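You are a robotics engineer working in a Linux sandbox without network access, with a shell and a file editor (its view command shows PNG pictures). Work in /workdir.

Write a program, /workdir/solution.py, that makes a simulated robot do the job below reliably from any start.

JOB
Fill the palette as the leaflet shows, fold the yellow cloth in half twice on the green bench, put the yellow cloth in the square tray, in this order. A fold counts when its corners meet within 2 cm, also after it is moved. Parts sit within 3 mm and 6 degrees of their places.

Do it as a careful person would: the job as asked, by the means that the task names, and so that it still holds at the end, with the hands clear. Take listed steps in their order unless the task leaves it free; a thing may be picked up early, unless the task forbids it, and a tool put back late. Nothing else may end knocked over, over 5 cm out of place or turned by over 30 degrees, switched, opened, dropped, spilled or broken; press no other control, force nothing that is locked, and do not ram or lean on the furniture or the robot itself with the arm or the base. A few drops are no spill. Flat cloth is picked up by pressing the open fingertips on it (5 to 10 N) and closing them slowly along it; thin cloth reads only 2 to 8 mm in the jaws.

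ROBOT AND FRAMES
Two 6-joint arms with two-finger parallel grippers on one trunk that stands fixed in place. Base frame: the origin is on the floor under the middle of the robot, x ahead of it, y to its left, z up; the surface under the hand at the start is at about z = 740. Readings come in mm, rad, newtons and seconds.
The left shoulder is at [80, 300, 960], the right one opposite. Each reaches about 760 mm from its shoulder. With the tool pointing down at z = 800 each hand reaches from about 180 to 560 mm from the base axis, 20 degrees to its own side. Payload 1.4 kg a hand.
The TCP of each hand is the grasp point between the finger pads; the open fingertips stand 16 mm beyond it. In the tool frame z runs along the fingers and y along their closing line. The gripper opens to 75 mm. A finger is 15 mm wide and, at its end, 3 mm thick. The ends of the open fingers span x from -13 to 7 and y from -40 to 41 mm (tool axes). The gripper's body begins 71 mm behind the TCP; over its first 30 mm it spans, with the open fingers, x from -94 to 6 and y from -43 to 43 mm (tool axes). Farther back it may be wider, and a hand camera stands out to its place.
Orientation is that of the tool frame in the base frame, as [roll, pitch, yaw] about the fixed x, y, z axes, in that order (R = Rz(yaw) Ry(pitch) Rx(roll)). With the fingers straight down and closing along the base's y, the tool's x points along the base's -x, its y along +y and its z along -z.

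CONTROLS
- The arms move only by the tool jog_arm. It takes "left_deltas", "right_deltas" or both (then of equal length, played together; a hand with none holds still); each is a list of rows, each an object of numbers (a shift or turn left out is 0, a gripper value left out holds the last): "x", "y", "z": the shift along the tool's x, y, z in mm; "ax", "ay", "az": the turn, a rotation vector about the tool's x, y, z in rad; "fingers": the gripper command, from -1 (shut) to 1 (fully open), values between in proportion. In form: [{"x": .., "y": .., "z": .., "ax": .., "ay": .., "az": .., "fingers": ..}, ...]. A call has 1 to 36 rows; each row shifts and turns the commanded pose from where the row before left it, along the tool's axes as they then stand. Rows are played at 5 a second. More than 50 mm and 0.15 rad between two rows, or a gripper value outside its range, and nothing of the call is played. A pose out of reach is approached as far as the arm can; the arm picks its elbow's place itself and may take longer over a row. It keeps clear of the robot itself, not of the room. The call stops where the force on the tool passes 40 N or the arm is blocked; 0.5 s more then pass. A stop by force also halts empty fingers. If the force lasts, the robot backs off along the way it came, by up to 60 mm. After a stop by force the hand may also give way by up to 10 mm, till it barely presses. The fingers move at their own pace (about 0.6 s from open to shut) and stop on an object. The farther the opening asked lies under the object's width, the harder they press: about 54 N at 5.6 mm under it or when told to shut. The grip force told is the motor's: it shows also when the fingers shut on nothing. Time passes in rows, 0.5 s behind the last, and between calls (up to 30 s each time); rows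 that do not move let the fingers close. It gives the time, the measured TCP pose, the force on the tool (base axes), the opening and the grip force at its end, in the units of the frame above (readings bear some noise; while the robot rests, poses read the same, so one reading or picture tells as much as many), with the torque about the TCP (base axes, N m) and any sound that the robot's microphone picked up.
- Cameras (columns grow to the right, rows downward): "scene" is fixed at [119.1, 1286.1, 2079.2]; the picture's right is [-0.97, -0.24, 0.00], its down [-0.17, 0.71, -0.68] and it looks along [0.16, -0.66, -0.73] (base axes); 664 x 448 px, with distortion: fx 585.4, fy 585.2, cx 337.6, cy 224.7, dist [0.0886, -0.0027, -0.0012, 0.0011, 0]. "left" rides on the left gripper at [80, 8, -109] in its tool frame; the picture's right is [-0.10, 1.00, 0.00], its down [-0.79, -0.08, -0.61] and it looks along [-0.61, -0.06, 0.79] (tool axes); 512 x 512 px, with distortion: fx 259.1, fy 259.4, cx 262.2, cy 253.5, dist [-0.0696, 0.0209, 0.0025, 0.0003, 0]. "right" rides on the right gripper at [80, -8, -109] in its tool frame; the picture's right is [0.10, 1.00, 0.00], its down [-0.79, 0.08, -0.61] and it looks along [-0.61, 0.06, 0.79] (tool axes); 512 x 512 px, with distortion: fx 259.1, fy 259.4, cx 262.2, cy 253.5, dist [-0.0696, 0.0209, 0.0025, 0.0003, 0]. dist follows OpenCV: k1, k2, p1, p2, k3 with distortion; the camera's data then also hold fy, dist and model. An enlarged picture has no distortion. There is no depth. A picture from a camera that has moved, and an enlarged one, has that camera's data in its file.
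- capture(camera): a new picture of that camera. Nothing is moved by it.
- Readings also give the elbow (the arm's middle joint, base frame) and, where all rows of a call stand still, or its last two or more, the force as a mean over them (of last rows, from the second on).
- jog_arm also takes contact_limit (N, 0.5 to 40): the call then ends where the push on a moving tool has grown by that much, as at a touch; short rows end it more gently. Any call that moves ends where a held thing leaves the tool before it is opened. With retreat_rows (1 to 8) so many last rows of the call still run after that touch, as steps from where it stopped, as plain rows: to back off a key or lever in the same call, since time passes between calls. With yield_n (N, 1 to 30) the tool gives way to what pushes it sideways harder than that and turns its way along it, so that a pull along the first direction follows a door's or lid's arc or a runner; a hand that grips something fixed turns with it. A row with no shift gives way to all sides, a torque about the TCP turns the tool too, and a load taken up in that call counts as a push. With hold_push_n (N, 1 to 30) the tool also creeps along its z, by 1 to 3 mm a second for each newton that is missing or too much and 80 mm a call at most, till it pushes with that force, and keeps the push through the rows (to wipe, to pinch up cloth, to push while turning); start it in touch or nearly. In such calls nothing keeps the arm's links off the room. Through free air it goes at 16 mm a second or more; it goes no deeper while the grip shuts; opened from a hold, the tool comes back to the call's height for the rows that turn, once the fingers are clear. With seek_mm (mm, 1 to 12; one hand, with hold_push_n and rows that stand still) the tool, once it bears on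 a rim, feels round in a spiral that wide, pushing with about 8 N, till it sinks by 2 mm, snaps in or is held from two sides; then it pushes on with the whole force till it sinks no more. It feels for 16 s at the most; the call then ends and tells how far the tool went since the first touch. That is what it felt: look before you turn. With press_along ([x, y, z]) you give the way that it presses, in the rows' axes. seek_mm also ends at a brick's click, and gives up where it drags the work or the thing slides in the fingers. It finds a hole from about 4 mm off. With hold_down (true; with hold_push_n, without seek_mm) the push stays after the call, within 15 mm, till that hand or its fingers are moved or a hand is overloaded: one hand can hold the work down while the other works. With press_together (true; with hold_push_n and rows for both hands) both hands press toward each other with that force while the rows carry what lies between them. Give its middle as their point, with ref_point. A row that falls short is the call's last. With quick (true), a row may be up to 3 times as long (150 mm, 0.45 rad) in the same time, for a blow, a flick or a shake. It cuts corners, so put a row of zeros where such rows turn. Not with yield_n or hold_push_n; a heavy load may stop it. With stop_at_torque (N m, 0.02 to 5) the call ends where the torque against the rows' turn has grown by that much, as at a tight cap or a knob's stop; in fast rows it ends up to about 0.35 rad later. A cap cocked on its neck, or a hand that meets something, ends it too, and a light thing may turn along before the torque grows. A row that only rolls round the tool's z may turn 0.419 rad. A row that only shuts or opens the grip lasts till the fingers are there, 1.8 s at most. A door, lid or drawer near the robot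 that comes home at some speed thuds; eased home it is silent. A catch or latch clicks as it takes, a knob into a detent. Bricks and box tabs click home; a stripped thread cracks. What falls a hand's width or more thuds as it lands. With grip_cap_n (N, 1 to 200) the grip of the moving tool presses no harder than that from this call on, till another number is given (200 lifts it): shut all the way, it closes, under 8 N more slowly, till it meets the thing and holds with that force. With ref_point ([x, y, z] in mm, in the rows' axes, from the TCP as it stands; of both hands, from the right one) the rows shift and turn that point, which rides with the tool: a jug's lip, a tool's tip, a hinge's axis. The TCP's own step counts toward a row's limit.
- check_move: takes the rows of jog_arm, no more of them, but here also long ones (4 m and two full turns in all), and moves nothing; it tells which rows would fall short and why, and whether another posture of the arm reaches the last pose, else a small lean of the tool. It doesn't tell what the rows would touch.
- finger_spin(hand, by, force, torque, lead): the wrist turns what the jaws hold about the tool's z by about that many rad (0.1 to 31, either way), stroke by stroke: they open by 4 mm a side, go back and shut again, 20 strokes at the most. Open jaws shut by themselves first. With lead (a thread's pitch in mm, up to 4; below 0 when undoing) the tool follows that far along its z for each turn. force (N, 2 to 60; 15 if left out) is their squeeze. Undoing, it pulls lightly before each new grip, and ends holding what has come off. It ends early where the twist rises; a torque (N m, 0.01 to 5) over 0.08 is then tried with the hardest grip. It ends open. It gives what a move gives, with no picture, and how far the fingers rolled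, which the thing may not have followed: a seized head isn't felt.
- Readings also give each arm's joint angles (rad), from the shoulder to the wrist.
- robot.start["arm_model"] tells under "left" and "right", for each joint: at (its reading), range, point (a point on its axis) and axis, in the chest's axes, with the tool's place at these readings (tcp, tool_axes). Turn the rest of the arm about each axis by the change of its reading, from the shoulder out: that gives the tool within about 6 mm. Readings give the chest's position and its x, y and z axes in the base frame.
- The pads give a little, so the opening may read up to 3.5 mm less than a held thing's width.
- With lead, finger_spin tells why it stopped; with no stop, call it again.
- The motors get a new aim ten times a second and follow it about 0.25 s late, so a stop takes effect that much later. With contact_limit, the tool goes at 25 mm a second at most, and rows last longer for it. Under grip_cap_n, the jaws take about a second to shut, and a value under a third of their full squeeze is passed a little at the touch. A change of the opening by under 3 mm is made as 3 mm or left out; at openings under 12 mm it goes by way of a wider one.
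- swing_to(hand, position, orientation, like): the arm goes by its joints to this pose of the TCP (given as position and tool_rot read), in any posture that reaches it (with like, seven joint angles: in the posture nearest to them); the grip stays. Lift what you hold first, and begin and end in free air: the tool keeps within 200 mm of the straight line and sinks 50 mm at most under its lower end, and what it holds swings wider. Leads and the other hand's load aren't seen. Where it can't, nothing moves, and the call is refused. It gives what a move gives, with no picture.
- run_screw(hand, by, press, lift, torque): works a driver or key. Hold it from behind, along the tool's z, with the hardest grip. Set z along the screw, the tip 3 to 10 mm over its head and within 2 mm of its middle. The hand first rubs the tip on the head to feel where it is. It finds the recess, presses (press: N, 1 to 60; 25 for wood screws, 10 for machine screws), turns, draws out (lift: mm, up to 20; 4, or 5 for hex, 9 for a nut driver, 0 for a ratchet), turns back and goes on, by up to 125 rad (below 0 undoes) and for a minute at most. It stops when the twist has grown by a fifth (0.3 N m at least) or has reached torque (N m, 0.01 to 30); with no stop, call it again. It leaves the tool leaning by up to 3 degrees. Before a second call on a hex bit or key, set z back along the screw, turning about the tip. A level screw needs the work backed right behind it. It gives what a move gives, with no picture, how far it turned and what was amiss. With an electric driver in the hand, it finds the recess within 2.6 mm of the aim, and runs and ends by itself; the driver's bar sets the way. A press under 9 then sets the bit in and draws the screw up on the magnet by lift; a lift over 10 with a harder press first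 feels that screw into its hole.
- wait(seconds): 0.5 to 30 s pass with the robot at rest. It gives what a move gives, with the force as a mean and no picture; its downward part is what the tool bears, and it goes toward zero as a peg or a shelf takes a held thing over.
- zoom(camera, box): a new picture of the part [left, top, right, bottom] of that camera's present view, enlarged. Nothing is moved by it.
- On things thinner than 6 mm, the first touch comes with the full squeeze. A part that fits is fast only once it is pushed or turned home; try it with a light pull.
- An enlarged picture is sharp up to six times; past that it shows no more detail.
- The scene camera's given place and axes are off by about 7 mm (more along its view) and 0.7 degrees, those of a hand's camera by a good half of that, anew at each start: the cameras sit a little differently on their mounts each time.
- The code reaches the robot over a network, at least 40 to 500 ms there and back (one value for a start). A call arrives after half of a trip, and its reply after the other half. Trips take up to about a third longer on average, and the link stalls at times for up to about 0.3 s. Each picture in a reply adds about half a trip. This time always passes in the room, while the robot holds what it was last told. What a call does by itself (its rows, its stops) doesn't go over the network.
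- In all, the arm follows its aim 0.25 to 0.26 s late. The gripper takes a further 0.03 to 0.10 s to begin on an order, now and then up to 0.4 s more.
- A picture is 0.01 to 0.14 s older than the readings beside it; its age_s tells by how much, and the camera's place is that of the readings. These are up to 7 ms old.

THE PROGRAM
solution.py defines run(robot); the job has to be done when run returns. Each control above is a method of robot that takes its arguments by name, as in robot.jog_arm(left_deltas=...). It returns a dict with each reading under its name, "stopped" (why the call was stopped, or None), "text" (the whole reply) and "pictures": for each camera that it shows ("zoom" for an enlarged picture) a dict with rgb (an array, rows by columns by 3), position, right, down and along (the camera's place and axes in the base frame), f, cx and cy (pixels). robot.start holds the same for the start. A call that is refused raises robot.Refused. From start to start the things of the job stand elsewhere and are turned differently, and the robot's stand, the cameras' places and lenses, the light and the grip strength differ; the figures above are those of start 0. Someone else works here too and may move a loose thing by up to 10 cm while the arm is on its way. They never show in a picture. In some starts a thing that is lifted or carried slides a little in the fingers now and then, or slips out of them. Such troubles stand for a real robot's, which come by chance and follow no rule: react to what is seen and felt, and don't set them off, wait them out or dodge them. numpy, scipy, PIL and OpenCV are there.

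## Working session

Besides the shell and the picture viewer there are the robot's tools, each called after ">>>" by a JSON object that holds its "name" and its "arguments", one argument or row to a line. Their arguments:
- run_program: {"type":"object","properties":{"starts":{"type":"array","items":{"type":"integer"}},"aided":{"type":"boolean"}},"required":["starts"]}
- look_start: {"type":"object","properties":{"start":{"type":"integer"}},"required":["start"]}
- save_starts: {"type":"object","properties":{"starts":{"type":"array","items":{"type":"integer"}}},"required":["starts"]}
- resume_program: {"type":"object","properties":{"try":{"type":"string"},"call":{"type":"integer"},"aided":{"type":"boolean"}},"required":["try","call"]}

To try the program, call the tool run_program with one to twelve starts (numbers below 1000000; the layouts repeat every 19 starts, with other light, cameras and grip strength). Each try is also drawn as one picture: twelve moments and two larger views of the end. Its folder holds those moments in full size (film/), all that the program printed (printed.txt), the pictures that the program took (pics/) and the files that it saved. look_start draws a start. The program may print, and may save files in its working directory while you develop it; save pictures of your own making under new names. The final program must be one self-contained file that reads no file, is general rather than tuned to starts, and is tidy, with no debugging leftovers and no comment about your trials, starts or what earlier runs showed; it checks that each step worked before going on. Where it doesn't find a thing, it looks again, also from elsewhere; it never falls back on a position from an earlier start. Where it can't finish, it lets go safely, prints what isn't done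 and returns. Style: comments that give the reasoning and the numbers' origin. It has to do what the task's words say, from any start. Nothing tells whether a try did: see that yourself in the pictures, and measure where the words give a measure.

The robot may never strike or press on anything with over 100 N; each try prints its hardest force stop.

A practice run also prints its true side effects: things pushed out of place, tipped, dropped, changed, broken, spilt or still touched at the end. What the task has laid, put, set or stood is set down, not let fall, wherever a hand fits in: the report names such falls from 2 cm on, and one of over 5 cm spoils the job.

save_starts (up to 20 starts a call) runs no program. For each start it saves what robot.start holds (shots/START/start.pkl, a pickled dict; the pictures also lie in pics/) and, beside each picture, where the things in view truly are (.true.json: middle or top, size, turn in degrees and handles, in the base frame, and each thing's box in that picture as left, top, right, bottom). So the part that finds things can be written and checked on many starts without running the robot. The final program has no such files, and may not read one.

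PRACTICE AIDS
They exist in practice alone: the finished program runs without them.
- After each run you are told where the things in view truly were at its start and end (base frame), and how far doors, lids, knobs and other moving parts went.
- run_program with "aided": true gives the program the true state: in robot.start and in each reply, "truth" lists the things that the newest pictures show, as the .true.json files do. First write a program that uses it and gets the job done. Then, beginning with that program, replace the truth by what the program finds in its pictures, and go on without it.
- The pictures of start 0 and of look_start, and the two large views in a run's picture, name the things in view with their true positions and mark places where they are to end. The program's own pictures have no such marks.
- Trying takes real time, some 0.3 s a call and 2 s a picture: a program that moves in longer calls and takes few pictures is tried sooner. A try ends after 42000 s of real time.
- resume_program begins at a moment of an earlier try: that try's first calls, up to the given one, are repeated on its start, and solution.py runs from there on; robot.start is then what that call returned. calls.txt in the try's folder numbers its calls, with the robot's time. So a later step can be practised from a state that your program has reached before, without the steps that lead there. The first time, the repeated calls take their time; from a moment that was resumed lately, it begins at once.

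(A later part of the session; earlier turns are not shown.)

View /workdir/v/a.png

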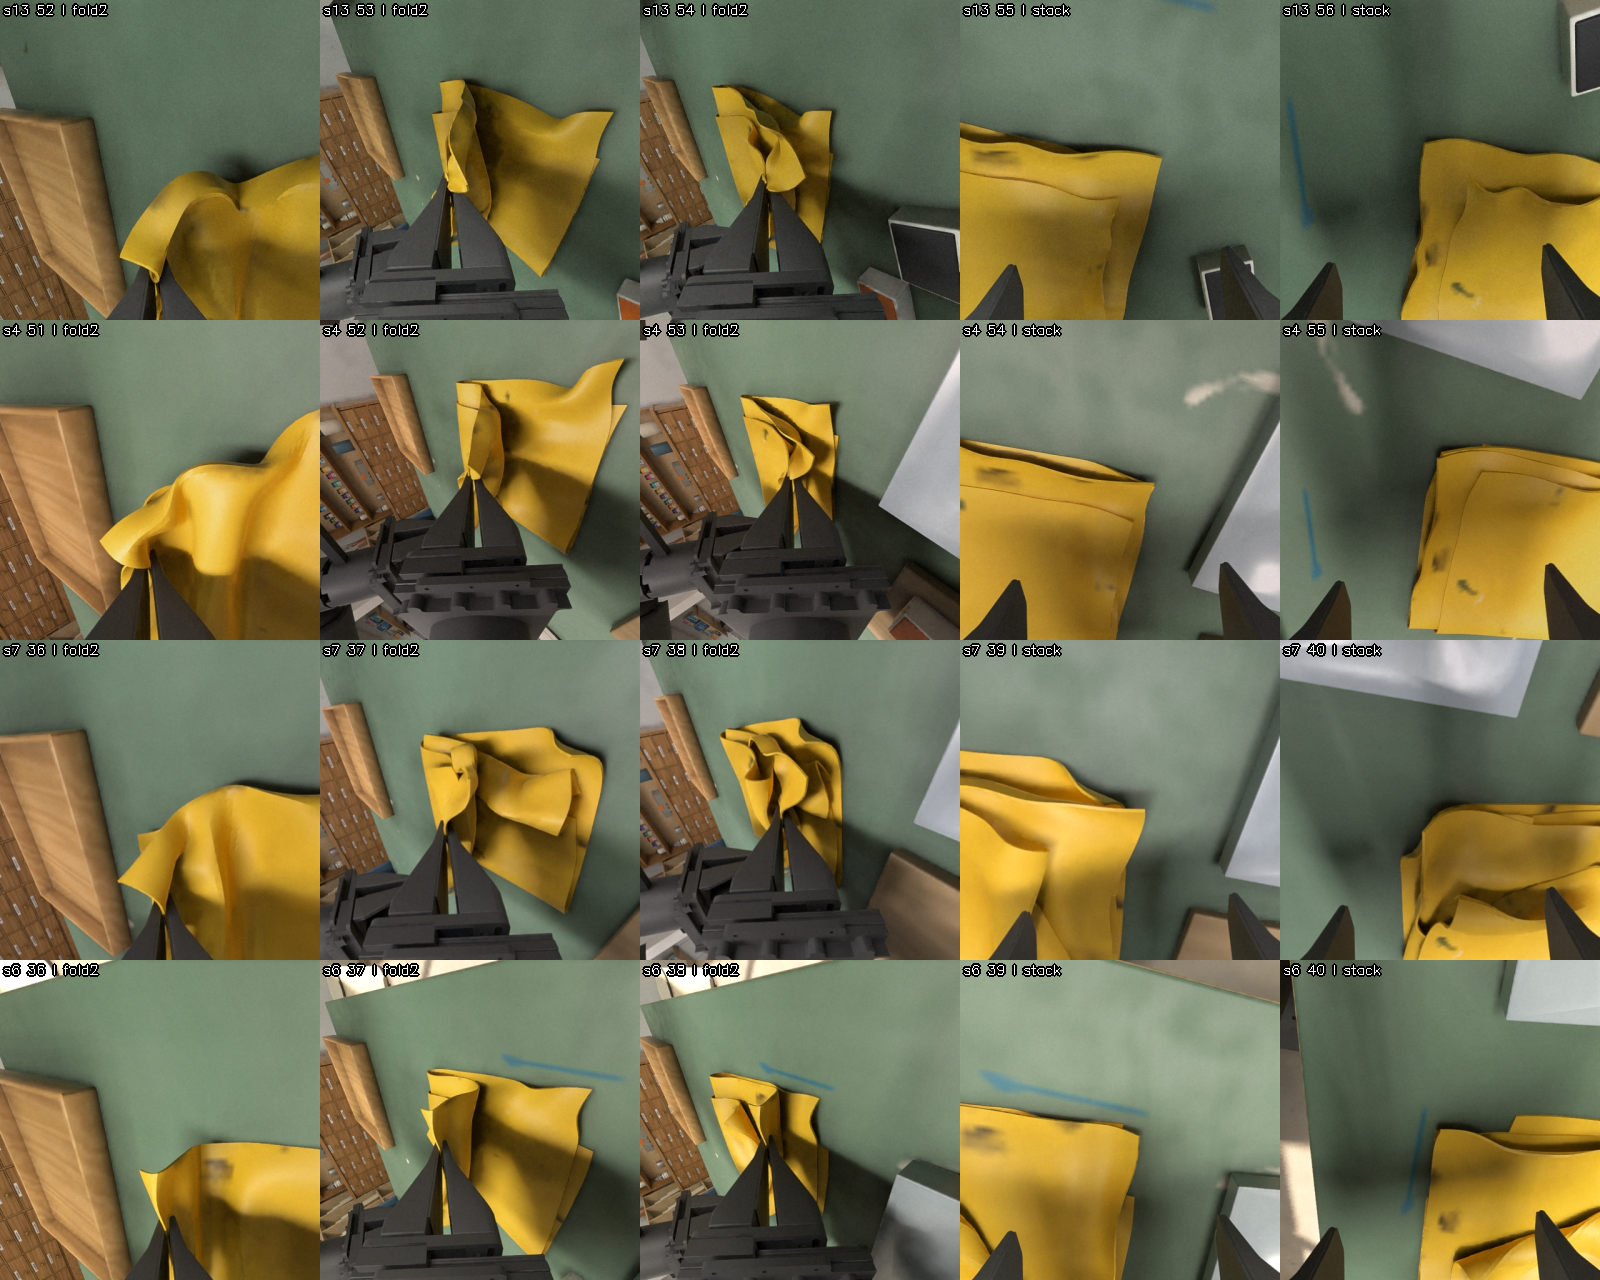

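```bash
cd /workdir && cp -r src src_034 2>/dev/null; wc -l src/*.py exp/e20.py exp/dev.py exp/cl.py && cat src/70_fold.py
```

```text
   355 src/10_base.py
   163 src/20_view.py
   246 src/30_calib.py
   219 src/35_bench.py
   225 src/40_pans.py
   317 src/45_fill.py
    49 src/50_tray.py
   188 src/60_clothsee.py
   431 src/70_fold.py
    75 exp/e20.py
    79 exp/dev.py
    28 exp/cl.py
  2375 total


# ------------------------------------------------------------------ spreading and folding the cloth

PRESS = 7.0   # N, within the 5 to 10 that flat cloth needs
BEYOND = 6.0  # the outer finger stands on the bench this far beyond the cloth, and ploughs its rim into the jaws
ASIDE = 25.0  # an edge is held this far from its corner
FLAP = 30.0   # so much cloth goes into the jaws, and lies ahead of them once it has unrolled
LAYER = 1.0   # the cloth's thickness under a finger
ONE_LAYER = 2.85  # a loop of one layer reads 1.6 to 2.8 mm in the jaws
PARTINGS = np.array([level(angle) for angle in np.pi / 2 + 0.15 * np.arange(-8, 9)])
# More lean toward the other hand, and lean away from the robot.
EASINGS = sorted(((lean, out) for lean in np.arange(-5, 8) / 10 for out in np.arange(10) / 10), key=lambda easing: abs(easing[0]) + easing[1])


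def extents(arm, T):
    """How far a hand, its wrist and its shoulder reach toward the other arm's side, for each of the PARTINGS."""
    wrist = apply(arm.read_of(T), -WRIST_TO_TCP)
    along = arm.side * np.vstack([apply(T, hand_points(42)), wrist, arm.base]) @ PARTINGS.T
    along[-2:] -= 75  # with a gap of 35 mm, the wrists stay 10 mm farther apart than the robot demands
    return -along.min(0)


class Hold:
    """Where the fingertips are to stand at an end of the cloth, and along which heading the jaws close there."""

    def __init__(self, end, turn):
        """At a flat corner they plough the edge that leaves its diagonal at `turn`; anything else they take from both sides."""
        self.end, self.lean = end, 0.0
        if end.flat:
            self.opening, self.aside, self.across = 36.0, ASIDE, heading(end.inward) - turn
            self.tips = end.point + level(heading(end.inward) + turn) * ASIDE + level(self.across) * (self.opening / 2 - BEYOND)
        else:
            self.opening, self.aside, self.across = 44.0, 13.0, heading(end.inward) + np.pi / 2
            self.tips = end.point + end.inward * self.aside

    def moved_by(self, view):
        """How far from its place a picture from close by shows the end; None if it isn't there."""
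        end = self.end
        last = outermost(view, end.point + UP * end.height, -end.inward, 32)
        if last is not None and not end.flat:
            places = yellow_near(view, last, 36) - last
            aside = places[places @ end.inward < 17] @ level(self.across)
            last = last + level(self.across) * (aside.min() + aside.max()) / 2
            self.opening = np.clip(np.ptp(aside) + 14, 34, 56)
        return None if last is None else at_height(last - end.point, 0)


class Folder:
    """Spreads the cloth between palette and tray, folds it twice and lays it in the tray."""

    def __init__(self, rig, palette):
        self.rig, self.palette = rig, palette
        self.bench = self.tray = self.tray_home = self.cloth = None
        self.place = None  # the middle of the spread cloth
        self.hem = None    # the x of the folded cloth's near edge
        self.line = None   # the y midway between the hands that hold it
        self.holds = {}
        self.used = []     # places where the jaws have just let go of the cloth

    # ---- making room

    def make_room(self):
        """Chooses where the cloth is to lie, and slides the tray to the right of that place."""
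        for _ in range(3):
            bench = self.bench = survey(self.rig, self.palette)
            self.tray = find_tray(bench.views)
            self.tray_home = self.tray if self.tray_home is None else self.tray_home
            points = bench.grid.points(BENCH)
            self.hem = max(bench.near + 35, 285)  # nearer than that, a hand's camera meets the robot
            x, y = points[..., 0], points[..., 1]
            off_tray = np.abs(apply(inverse(self.tray), points)[..., :2]).max(2) > TRAY_HALF + 25
            board = ndimage.binary_opening(bench.wood & off_tray & (bench.to_cloth > 12), iterations=4)
            left_end = y[(bench.palette | board) & (x > 240) & (x < self.hem + SIDE) & (y > 0)].min(initial=400)
            # The tray's middle stays 50 mm from the bench's end, which pictures show up to 15 mm too far out.
            last, apart = bench.right_end + 65, TRAY_HALF + 75 + SIDE / 2
            middle = min(left_end - SIDE / 2 - 10, np.clip(last + apart, 30, 50))
            # Where the leaflet stands close, the open cloth has to lie nearer than the folded one.
            far = bench.far[abs(y[:, 0] - middle) < SIDE / 2].min()
            self.place = np.array([np.clip(far - SIDE - 10, max(bench.near + 35, 245), self.hem) + SIDE / 2, middle, BENCH])
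            goal = pose([self.hem + 86, max(last, min(middle - apart, self.tray[1, 3])), TRAY_FLOOR])
            note('room', self.place, 'tray', self.tray[:3, 3], round(heading(self.tray[:3, 0]), 2), 'goal', goal[:3, 3], 'true', TRUTH['square tray']['centre'], 'end', round(bench.right_end))
            if norm(goal[:3, 3] - self.tray[:3, 3]) < 20 and abs(heading(self.tray[:3, 0])) < 0.12:
                return
            slide_tray(self.rig, bench, self.tray, goal)
        raise Disturbed("the tray doesn't make way")

    # ---- taking hold

    def ways_to(self, arm, hold):
        """The poses, each with its cost, in which the fingers come down on a hold beside the palette and the tray."""
        ways = []
        for turn in (0, 0.2, -0.2) if hold.end.flat else (0, 0.3, -0.3, 0.6, -0.6, 0.9, -0.9):
            for cost, T in stances(self.bench, arm, hold.tips, hold.across + turn):
                fingers = apply(T, finger_points(hold.opening))
                on_palette = within(*apply(inverse(self.palette), fingers).T[:2], np.add(PALETTE_HALF, 3))
                on_wall = abs(np.abs(apply(inverse(self.tray), fingers)[:, :2]).max(1) - TRAY_HALF + 3) < 8
                if not (on_palette | on_wall).any():
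                    ways.append((cost + 0.9 * abs(turn), T))
        return ways

    def grips_for(self, holds):
        """The cheapest stances ({arm: pose}) for two holds ({arm: Hold}) that leave a gap between the hands, or None."""
        costs, poses = [], []
        for arm, hold in holds.items():
            # Each hand has to face the other's hold, or the edge between them twists.
            line = unit(holds[self.rig.other(arm)].tips - hold.tips)
            ways = [(cost, T) for cost, T in self.ways_to(arm, hold) if level(yaw_of(T)) @ line > -0.2]
            costs.append([cost for cost, _ in ways])
            poses.append([T for _, T in ways])
        if not all(poses):
            return None
        reach = [np.array([extents(arm, T) for T in each]) for arm, each in zip(holds, poses)]
        cost = np.add.outer(*costs)
        cost[(reach[0][:, None] + reach[1][None]).min(2) > -35] = np.inf
        best = np.unravel_index(cost.argmin(), cost.shape)
        return {arm: each[index] for arm, each, index in zip(holds, poses, best)} if cost[best] < np.inf else None

    def pairs(self):
        """Pairs of ends, the likeliest neighbouring corners first: (holds, 1 if the cloth lies on the robot's side of them, else -1)."""
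        cloth, pairs = self.cloth, []
        ends = cloth.ends()
        for left, right in ((a, b) for a in ends for b in ends if a.point[1] > b.point[1] + 60):
            line = right.point - left.point
            beyond = np.mean((cloth.points - left.point) @ np.cross(UP, line) > 0)
            # Neighbours are at most a side apart, and have most of the cloth on one side of their line.
            cost = 3.5 * max(0, min(beyond, 1 - beyond) - 0.2) + 4 * (norm(line) > SIDE + 25) - norm(line) / 180
            cost += 1.2 * max(0, abs(heading(line) + np.pi / 2) - 0.4)
            # A pleat or twist that was held only falls out when the cloth hangs from its other ends.
            cost += sum(0.9 * any(norm(end.point - point) < 70 for point in self.used) - end.merit for end in (left, right))
            way = 1 if beyond < 0.5 else -1
            pairs.append((cost, {self.rig.left: Hold(left, way * np.pi / 4), self.rig.right: Hold(right, -way * np.pi / 4)}, way))
        return [pair[1:] for pair in sorted(pairs, key=lambda pair: pair[0])]

    def catch(self, arm, T, hold):
        """Pinches an end of the cloth, after a close look at it, till the jaws hold it."""
        rig = self.rig
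        for attempt in range(3):
            rig.move(arm, above(arm, BENCH + 40, T), opening=hold.opening)
            moved = hold.moved_by(rig.look(arm, hold.end.point, 140))
            note('  sight', arm.name, hold.end.flat, hold.end.point, moved, 'true', min(own() - hold.end.point, key=norm), 'log', len(LOG) - 1)
            if moved is None:
                self.used.append(hold.end.point)
                raise Disturbed("the cloth isn't where it was")
            T, hold.end.point = eased(arm, shifted(T, moved)), hold.end.point + moved
            pinch(rig, arm, T, hold.opening, PRESS)
            slid, w0 = tips_of(arm.pose) - tips_of(T), arm.width
            rig.play({arm: [above(arm, BENCH + 22, arm.pose)]}, step=10)
            note('  pinch', arm.name, 'slid', slid, 'w', w0, arm.width, 'lean', round(np.arccos(-T[2, 2]), 2), 'yaw', round(yaw_of(T) / DEG), 'held', min(apply(inverse(arm.pose), own()), key=norm))
            if arm.width > 1.2:
                hold.lean = np.arcsin(T[:3, 2] @ level(yaw_of(T)))
                self.holds[arm] = hold
                return
            rig.fingers([arm], 30, 2)
            rig.move(arm, above(arm, BENCH + 40, arm.pose), step=15)
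            T, hold.opening = shifted(T, (level(hold.across) if hold.end.flat else hold.end.inward) * 3), hold.opening + 6
        raise Disturbed("the jaws don't catch the cloth")

    def take(self, grips, holds):
        """Brings the hands in from their own sides, and takes both holds, the doubtful one first."""
        wide = {arm: arm.within_reach(shifted(T, [0, arm.side * 50, 110])) for arm, T in grips.items()}
        self.rig.move_both({arm: [above(arm), wide[arm], above(arm, BENCH + 70, T)] for arm, T in grips.items()}, opening=40)
        self.holds = {}
        for arm in sorted(grips, key=lambda arm: holds[arm].end.flat):
            self.catch(arm, grips[arm], holds[arm])

    def let_go(self, arms, opening=30):
        self.rig.fingers(arms, opening, 2)
        self.rig.move_both({arm: [above(arm, tips_of(arm.pose)[2] + 45, arm.pose)] for arm in arms}, step=20)

    def put_down(self):
        """After a mishap: lowers what the hands still hold onto the middle of the bench, and lets go of it."""
        rig = self.rig
        holding = [arm for arm in rig.arms if arm.opening == 0 and arm.width > 0.3 and tips_of(arm.pose)[2] > BENCH + 60]
        if holding:
            half = np.clip(self.span() / 2, 90, 120) if len(holding) == 2 else 0
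            if len(holding) == 1:
                idle = rig.other(holding[0])
                rig.move(idle, above(idle), parked(idle), opening=40)
            rig.play({arm: [leaning(arm, self.place + [x, arm.side * half, up], -arm.side * (np.pi / 2 if half else 0), 0.03)
                            for x, up in ((-100, 240), (60, 25))] for arm in holding}, step=30)
        self.let_go(rig.arms)

    def span(self):
        return norm(tips_of(self.rig.left.pose) - tips_of(self.rig.right.pose))

    def holding(self, arm, tips, along=0.0):
        """A hand's pose with the cloth between it and the other one; the held edge is square to the heading `along`."""
        for more, out in EASINGS:
            T = on_tips(tips, rot_y(-out) @ hand_down(along - arm.side * np.pi / 2, max(self.holds[arm].lean, 0.1) + more))
            if self.bench.allows(arm, T, BENCH + 38, 0.05, 0) and extents(arm, T)[len(PARTINGS) // 2] + arm.side * self.line < -17:
                return T
        raise Disturbed("the cloth's place is out of reach")

    def carry(self, half, *stations, step=25, **options):
        """Both hands go through stations (x, height over the bench), `half` to each side of the line."""
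        self.rig.move_both({arm: [self.holding(arm, np.array([x, self.line + arm.side * half, BENCH + up])) for x, up in stations]
                            for arm in self.rig.arms}, step=step, loaded=True, **options)
        if min(arm.width for arm in self.rig.arms) < 0.3:
            raise Disturbed("the cloth slipped out of a hand")

    def hang(self, x):
        """Lifts the cloth clear of the bench and draws its held edge out; gives half the distance between the hands."""
        rig, holds = self.rig, self.holds.values()
        self.line = self.place[1] - sum(arm.side * hold.aside for arm, hold in self.holds.items()) / 2
        # Between two flat corners the edge's length is known, and it needn't be pulled taut.
        slack = SIDE - norm(np.subtract(*[hold.end.point for hold in holds]))
        most = (self.span() + max(0, slack)) / 2 + 2 if all(hold.end.flat for hold in holds) else SIDE / 2
        half = most if slack < 20 and most < SIDE / 2 else max(80, self.span() / 2 - 8)
        middle = np.mean([tips_of(arm.pose) for arm in rig.arms], axis=0)
        rig.move_both({arm: [above(arm, BENCH + 70, arm.pose)] for arm in rig.arms}, step=25)
        self.carry(half, (np.clip(middle[0], 330, 430), 190), (x, SIDE + 5), step=35)
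        # The joints give about 1.5 mm a newton, so hands that stay 5 mm behind pull with some 3 N.
        while half - self.span() / 2 < 5.5 and half < most:
            half = min(half + 13, most)
            self.carry(half, (x, SIDE + 5))
        report('  hang'); note('  half', round(self.span() / 2), round(most))
        return min(half, self.span() / 2 + 1)

    # ---- spreading

    def swing(self, half, hem, way, *stations):
        """Swings the hanging cloth down away from the robot (way 1) or toward it, so that it trails out flat behind x = hem."""
        self.carry(half, (hem - way * 30, 310), step=35)
        self.rig.wait(0.5)
        # A hem that touches down steeply or slowly may roll under.
        self.carry(half, *[(hem + way * along, up) for along, up in ((60, 275), *stations)], step=45, quick=True)

    def lay_out(self, half, way):
        """Lays all of the hanging cloth down, and lets go; a far hem is kept within easy reach."""
        hem = self.place[0] - SIDE / 2 if way > 0 else min(self.place[0] + SIDE / 2, 565)
        self.swing(half, hem, way, (190, 150), (250, 65))
        self.carry(half, (hem + way * 280, 30), step=30)
        report('  laid')
        self.used = [tips_of(arm.pose) for arm in self.rig.arms]
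        self.let_go(self.rig.arms)

    # ---- the first fold

    def near_edge(self):
        """The holds for the first fold, if the cloth lies open with two neighbouring corners toward the robot; else None."""
        frame = self.cloth.frame()
        left, right = (self.cloth.corner_near(point, 45) for point in (frame[3], frame[0]))
        if self.cloth.area < 0.72 * SIDE ** 2 or not (left and right):
            return None
        line = right.point - left.point
        if max(left.doubt, right.doubt) > 3 or not -20 < norm(line) - SIDE < 20:
            return None
        return {arm: Hold(End(corner.point, level(heading(line) + turn), 1, True, corner.height), -arm.side * np.pi / 4)
                for arm, corner, turn in zip(self.rig.arms, (left, right), (np.pi / 4, 3 * np.pi / 4))}

    def sight_hem(self, guesses, reach):
        """Each hand's picture of the hem's corner on its side, with that corner; None if one isn't there."""
        seen = {}
        for arm, guess in guesses.items():
            view = self.rig.look(arm, guess, 170)
            seen[arm] = view, outermost(view, guess, unit([-1, arm.side, 0]), reach)
        return None if any(corner is None for _, corner in seen.values()) else seen

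    def over_hem(self, corners, half, *stations, step=20):
        """Both hands go through stations (distance behind the line of the hem's corners, height over the bench)."""
        left, right = self.rig.arms
        along = heading(corners[left] - corners[right]) - np.pi / 2
        middle = at_height(corners[left] + corners[right], 2 * BENCH) / 2
        paths = {arm: [self.holding(arm, middle + rot_z(along) @ [behind, arm.side * half, up], along) for behind, up in stations] for arm in (left, right)}
        self.rig.move_both(paths, step=step)
        return {arm: path[-1] for arm, path in paths.items()}

    def lay_hem(self, half):
        """Lays the lower half of the hanging cloth away from the robot, and comes back over it; gives the hem's corners or None."""
        arms, hem = self.rig.arms, self.hem
        self.swing(half, hem, 1, (160, 155))
        self.carry(half, (hem + 215, 100), (hem + 185, 112), (hem + 148, 110), step=24)
        report('  back')
        first = self.sight_hem({arm: np.array([hem + 5, self.place[1] + arm.side * SIDE / 2, BENCH]) for arm in arms}, 60)
        if first is None:
            note('  no hem'); return None
        corners = {arm: corner for arm, (_, corner) in first.items()}
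        line = corners[arms[0]] - corners[arms[1]]
        if abs(norm(line) - SIDE) > 18 or abs(line[0]) > 55:
            note('  bad hem', line); return None
        # Cloth doesn't slide on cloth, so the fold has to roll to its place while the upper half is still in the air.
        self.over_hem(corners, half, (95, 100), DEV_TAUT)
        second = self.sight_hem(corners, 32)
        if second is None:
            note('  no hem 2'); return None
        corners = {arm: crossing([first[arm], second[arm]])[0] for arm in arms}
        report('  near'); DEV_HEM(corners)
        return corners if max(corner[2] for corner in corners.values()) < BENCH + 28 else None

    def fold_once(self, half):
        """Lays the lower half of the hanging cloth on the bench and the upper half onto it; tells whether it could."""
        rig = self.rig
        for _ in range(3):
            corners = self.lay_hem(half)
            if corners:
                break
            self.carry(half, (self.hem + 140, 200), (self.hem + 20, SIDE + 20), step=35)
            rig.wait(1.0)
        else:
            return False
        # Let go at this height, the edge unrolls before it lands; lower, its rim would stick and leave a ridge.
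        rig.settle(self.over_hem(corners, half, (FLAP + DEV_H / 8 - 4, DEV_H), step=14), 2.5, 1)
        report('  over'); note('   tips', [tips_of(arm.pose) for arm in rig.arms]); rig.look(rig.right, corners[rig.right], 170)
        self.let_go(rig.arms, DEV_W)
        return True

    # ---- the second fold, and the tray

    def sideways(self, arm, tips, way, pitch=0.0, lean=0.0):
        """A hand's pose with the jaws closing along `way`, and pitched toward it; more, or leant outward, where the reach needs it."""
        for more, out in EASINGS:
            T = pitched(on_tips(tips, hand_down(heading(way) - np.pi / 2, lean + out)), way, pitch + arm.side * more)
            if more >= 0 and self.bench.allows(arm, T, BENCH + 30, 0.05, 24):
                return T
        raise Disturbed("a point is out of reach")

    def ploughing(self, arm, rim, way, opening, lean):
        """The level stance from which a hand ploughs a rim, leant outward as far as the whole stroke needs."""
        for out, turn in sorted(((out, turn) for out in np.arange(15) / 20 for turn in np.arange(6) * -0.15), key=lambda each: each[0] - 1.5 * each[1]):
            closing = level(heading(way) + turn)
            T = on_tips(rim + closing * (opening / 2 - BEYOND + 6 * turn), hand_down(heading(closing) - np.pi / 2, lean + out))
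            # Under the push, the hand may give some millimetres toward the robot.
            stroke = [pitched(shifted(T, closing * go + [give, 0, up]), -closing, tilt)
                      for give in (-5, 1) for go, up, tilt in ((-3, -5, 0.05), (-3, 12, 0.05), (opening / 4, 0, 0.17))]
            if all(self.bench.allows(arm, each, BENCH + 25, 0.04, opening) for each in stroke):
                return T
        raise Disturbed("the cloth's rim is out of reach")

    def plough(self, arm, corner, along, way, opening, layers, least, lean=0.0):
        """Takes all layers at the cloth's right edge, `along` it from a corner; `way` points into the cloth. Gives the corner as it lay."""
        rig = self.rig
        for _ in range(3):
            T = self.ploughing(arm, corner + along, way, opening, lean)
            rig.move(arm, above(arm, BENCH + 45, T), opening=opening)
            view = rig.look(arm, corner + along, 200); c0 = corner
            if norm(along) > 0:
                corner = outermost(view, corner, -unit(way + unit(along)), 45)
            rim = None if corner is None else outermost(view, corner + along, -way, 40, 8)
            if rim is None:
                raise Disturbed("the cloth isn't where it was")
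            corner = at_height(corner, BENCH)
            rim = corner + along + way * ((rim - corner - along) @ way)
            note('  rim', arm.name, 'corner', corner, corner - c0, 'rim', rim, 'log', len(LOG) - 1); before = own()
            T = self.ploughing(arm, rim, way, opening, lean)
            pinch(rig, arm, T, opening, PRESS + 2, level(yaw_of(T) + np.pi / 2), LAYER * layers)
            note('  PLOUGH', opening, 'slid', tips_of(arm.pose) - tips_of(T), 'w', arm.width, 'lean', round(np.arccos(-T[2, 2]), 2), round(yaw_of(T), 2), (own() - before).astype(int).tolist(), 'held', apply(inverse(arm.pose), own()).astype(int).tolist())
            if arm.width > least:
                return corner
            self.let_go([arm])
            opening += 6
        raise Disturbed("the jaws don't catch the cloth")

    def fold_again(self):
        """Turns the right half of the doubled cloth over onto the left half, like a page."""
        rig, frame = self.rig, self.cloth.frame()
        left, right = rig.arms
        way = unit(frame[2] + frame[3] - frame[0] - frame[1])
        far = np.cross(way, UP)
        lower = self.cloth.corner_near(frame[3], 30)
        lower = frame[3] + UP * 6 if lower is None else lower.point + UP * np.clip(lower.height, 0, 20)
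        waiting = self.sideways(right, frame[1] - way * 130 + UP * 110, way, 0, -0.3)
        rig.move_both({left: [above(left), self.sideways(left, frame[0] + way * 60 + far * 30 + UP * 110, way)],
                       right: [above(right), waiting]}, opening=40)
        starts = {}
        for arm in (left, right)[::DEV_ORDER]:
            if arm is left:
                corner = self.plough(left, frame[0], far * DEV_ALONG, way, DEV_BITE, 2, 1.5)
            else:
                self.plough(right, frame[1], -far * 22, way, 38, 2, 1.5, -0.3)
            starts[arm] = at_height(tips_of(arm.pose), BENCH)
            # Pitched, the first hand makes room for the second one.
            pitch = 0.85 if arm is left else -0.85 if len(starts) == 1 else -0.1
            lifted = self.sideways(arm, starts[arm] + way * 8 + UP * (30 if arm is left else 26), way, pitch, 0 if arm is left else -0.3)
            rig.move(arm, above(arm, BENCH + 14, arm.pose), lifted, step=15)
            report('  lifted')
        # The ploughs draw the strip along by as much as the hand came to meet it.
        lower = lower + way * ((starts[left] - lower) @ way + SIDE - DEV_BITE + BEYOND + 3)
        note('   pred', lower)

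        def over(short, up):
            """The hands' poses `short` of where the cloth in their jaws would end on the lower corners."""
            poses = {}
            for arm, start in starts.items():
                flap = np.clip(SIDE - (lower - start) @ way, 20, 50)
                end = at_height(lower, BENCH) - way * flap + far * ((start - corner) @ far)
                share = 1 - short / (SIDE - 2 * FLAP)
                turns = (0.85 + 0.1 * share, 0.0) if arm is left else (-0.3 - 0.1 * share, 0.3 * share - 0.2)
                poses[arm] = self.sideways(arm, start + share * (end - start) + UP * up, way, *turns)
            return poses

        def go(*stations, step=22):
            rig.move_both({arm: [over(*station)[arm] for station in stations] for arm in rig.arms}, step=step)
            if min(left.width, right.width) < 1:
                raise Disturbed("the cloth slipped out of a hand")

        # The fold rolls only one way, so the page stays some 12 mm slack till the lower corners have been seen.
        go((215, 62)); report('  up'); rig.look(left, corner, 220)
        go((170, 95), (120, 105), (75, 100), (48, 80), (36, 60))
        seen = outermost(rig.look(left, lower, 220), lower, unit(way - far), 50)
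        report('  close'); note('   lower', lower, 'seen', seen, 'log', len(LOG) - 1)
        lower = lower if seen is None else seen
        note('   flap', [round(SIDE - (lower - start) @ way) for start in (starts[left], starts[right])])
        last = (DEV_SHORT, DEV_H2)
        go((DEV_SHORT + 10, 44), last, step=12)
        rig.settle(over(*last), 2.5, 1)
        report('  over'); note('   tips', [tips_of(arm.pose) for arm in rig.arms]); rig.look(left, lower, 200)
        # The left hand draws back along its fingers, which unrolls the loop that it held.
        rig.fingers([right], 24, 2)
        rig.move(right, shifted(right.pose, UP * 8 - right.pose[:3, 2] * 40), step=12)
        rig.fingers([left], DEV_W2, 2); report('  open')
        rig.move(left, shifted(left.pose, way * 45 + UP * 10), step=10)
        report('  free')
        rig.move_both({arm: [above(arm, BENCH + 100, shifted(arm.pose, way * arm.side * 30))] for arm in starts})
        return lower

    def put_in_tray(self):
        """Takes the folded cloth by its last fold, where no corner is, and draws it over the tray's wall."""
        rig, arm, frame = self.rig, self.rig.right, self.cloth.frame()
        way, across = unit(frame[2] + frame[3] - frame[0] - frame[1]), self.tray[:3, 1]
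        rig.move_both({rig.left: [above(rig.left), parked(rig.left)], arm: [above(arm), self.sideways(arm, (frame[0] + frame[1]) / 2 + UP * 110, way)]})
        self.plough(arm, (frame[0] + frame[1]) / 2, np.zeros(3), way, 46, 4, 5.6)
        start = at_height(tips_of(arm.pose), BENCH)
        rig.move(arm, self.sideways(arm, start - way * 10 + UP * 35, way), step=15)
        report('  lifted'); scene_at(rig, start, 380)
        stations = [(TRAY_HALF + 40, 50), (TRAY_HALF - 20, 55), (-35, 45), (-58, 15)]
        rig.move(arm, *[self.sideways(arm, self.tray[:3, 3] + across * along + UP * up, across) for along, up in stations[:2]], step=22)
        report('  wall')
        rig.move(arm, *[self.sideways(arm, self.tray[:3, 3] + across * along + UP * up, across) for along, up in stations[2:]], step=16)
        report('  laid'); note('   tips', tips_of(arm.pose), 'tray', self.tray[:3, 3], TRUTH['square tray']['centre'], 'w', arm.width)
        self.let_go([arm], 26)
```

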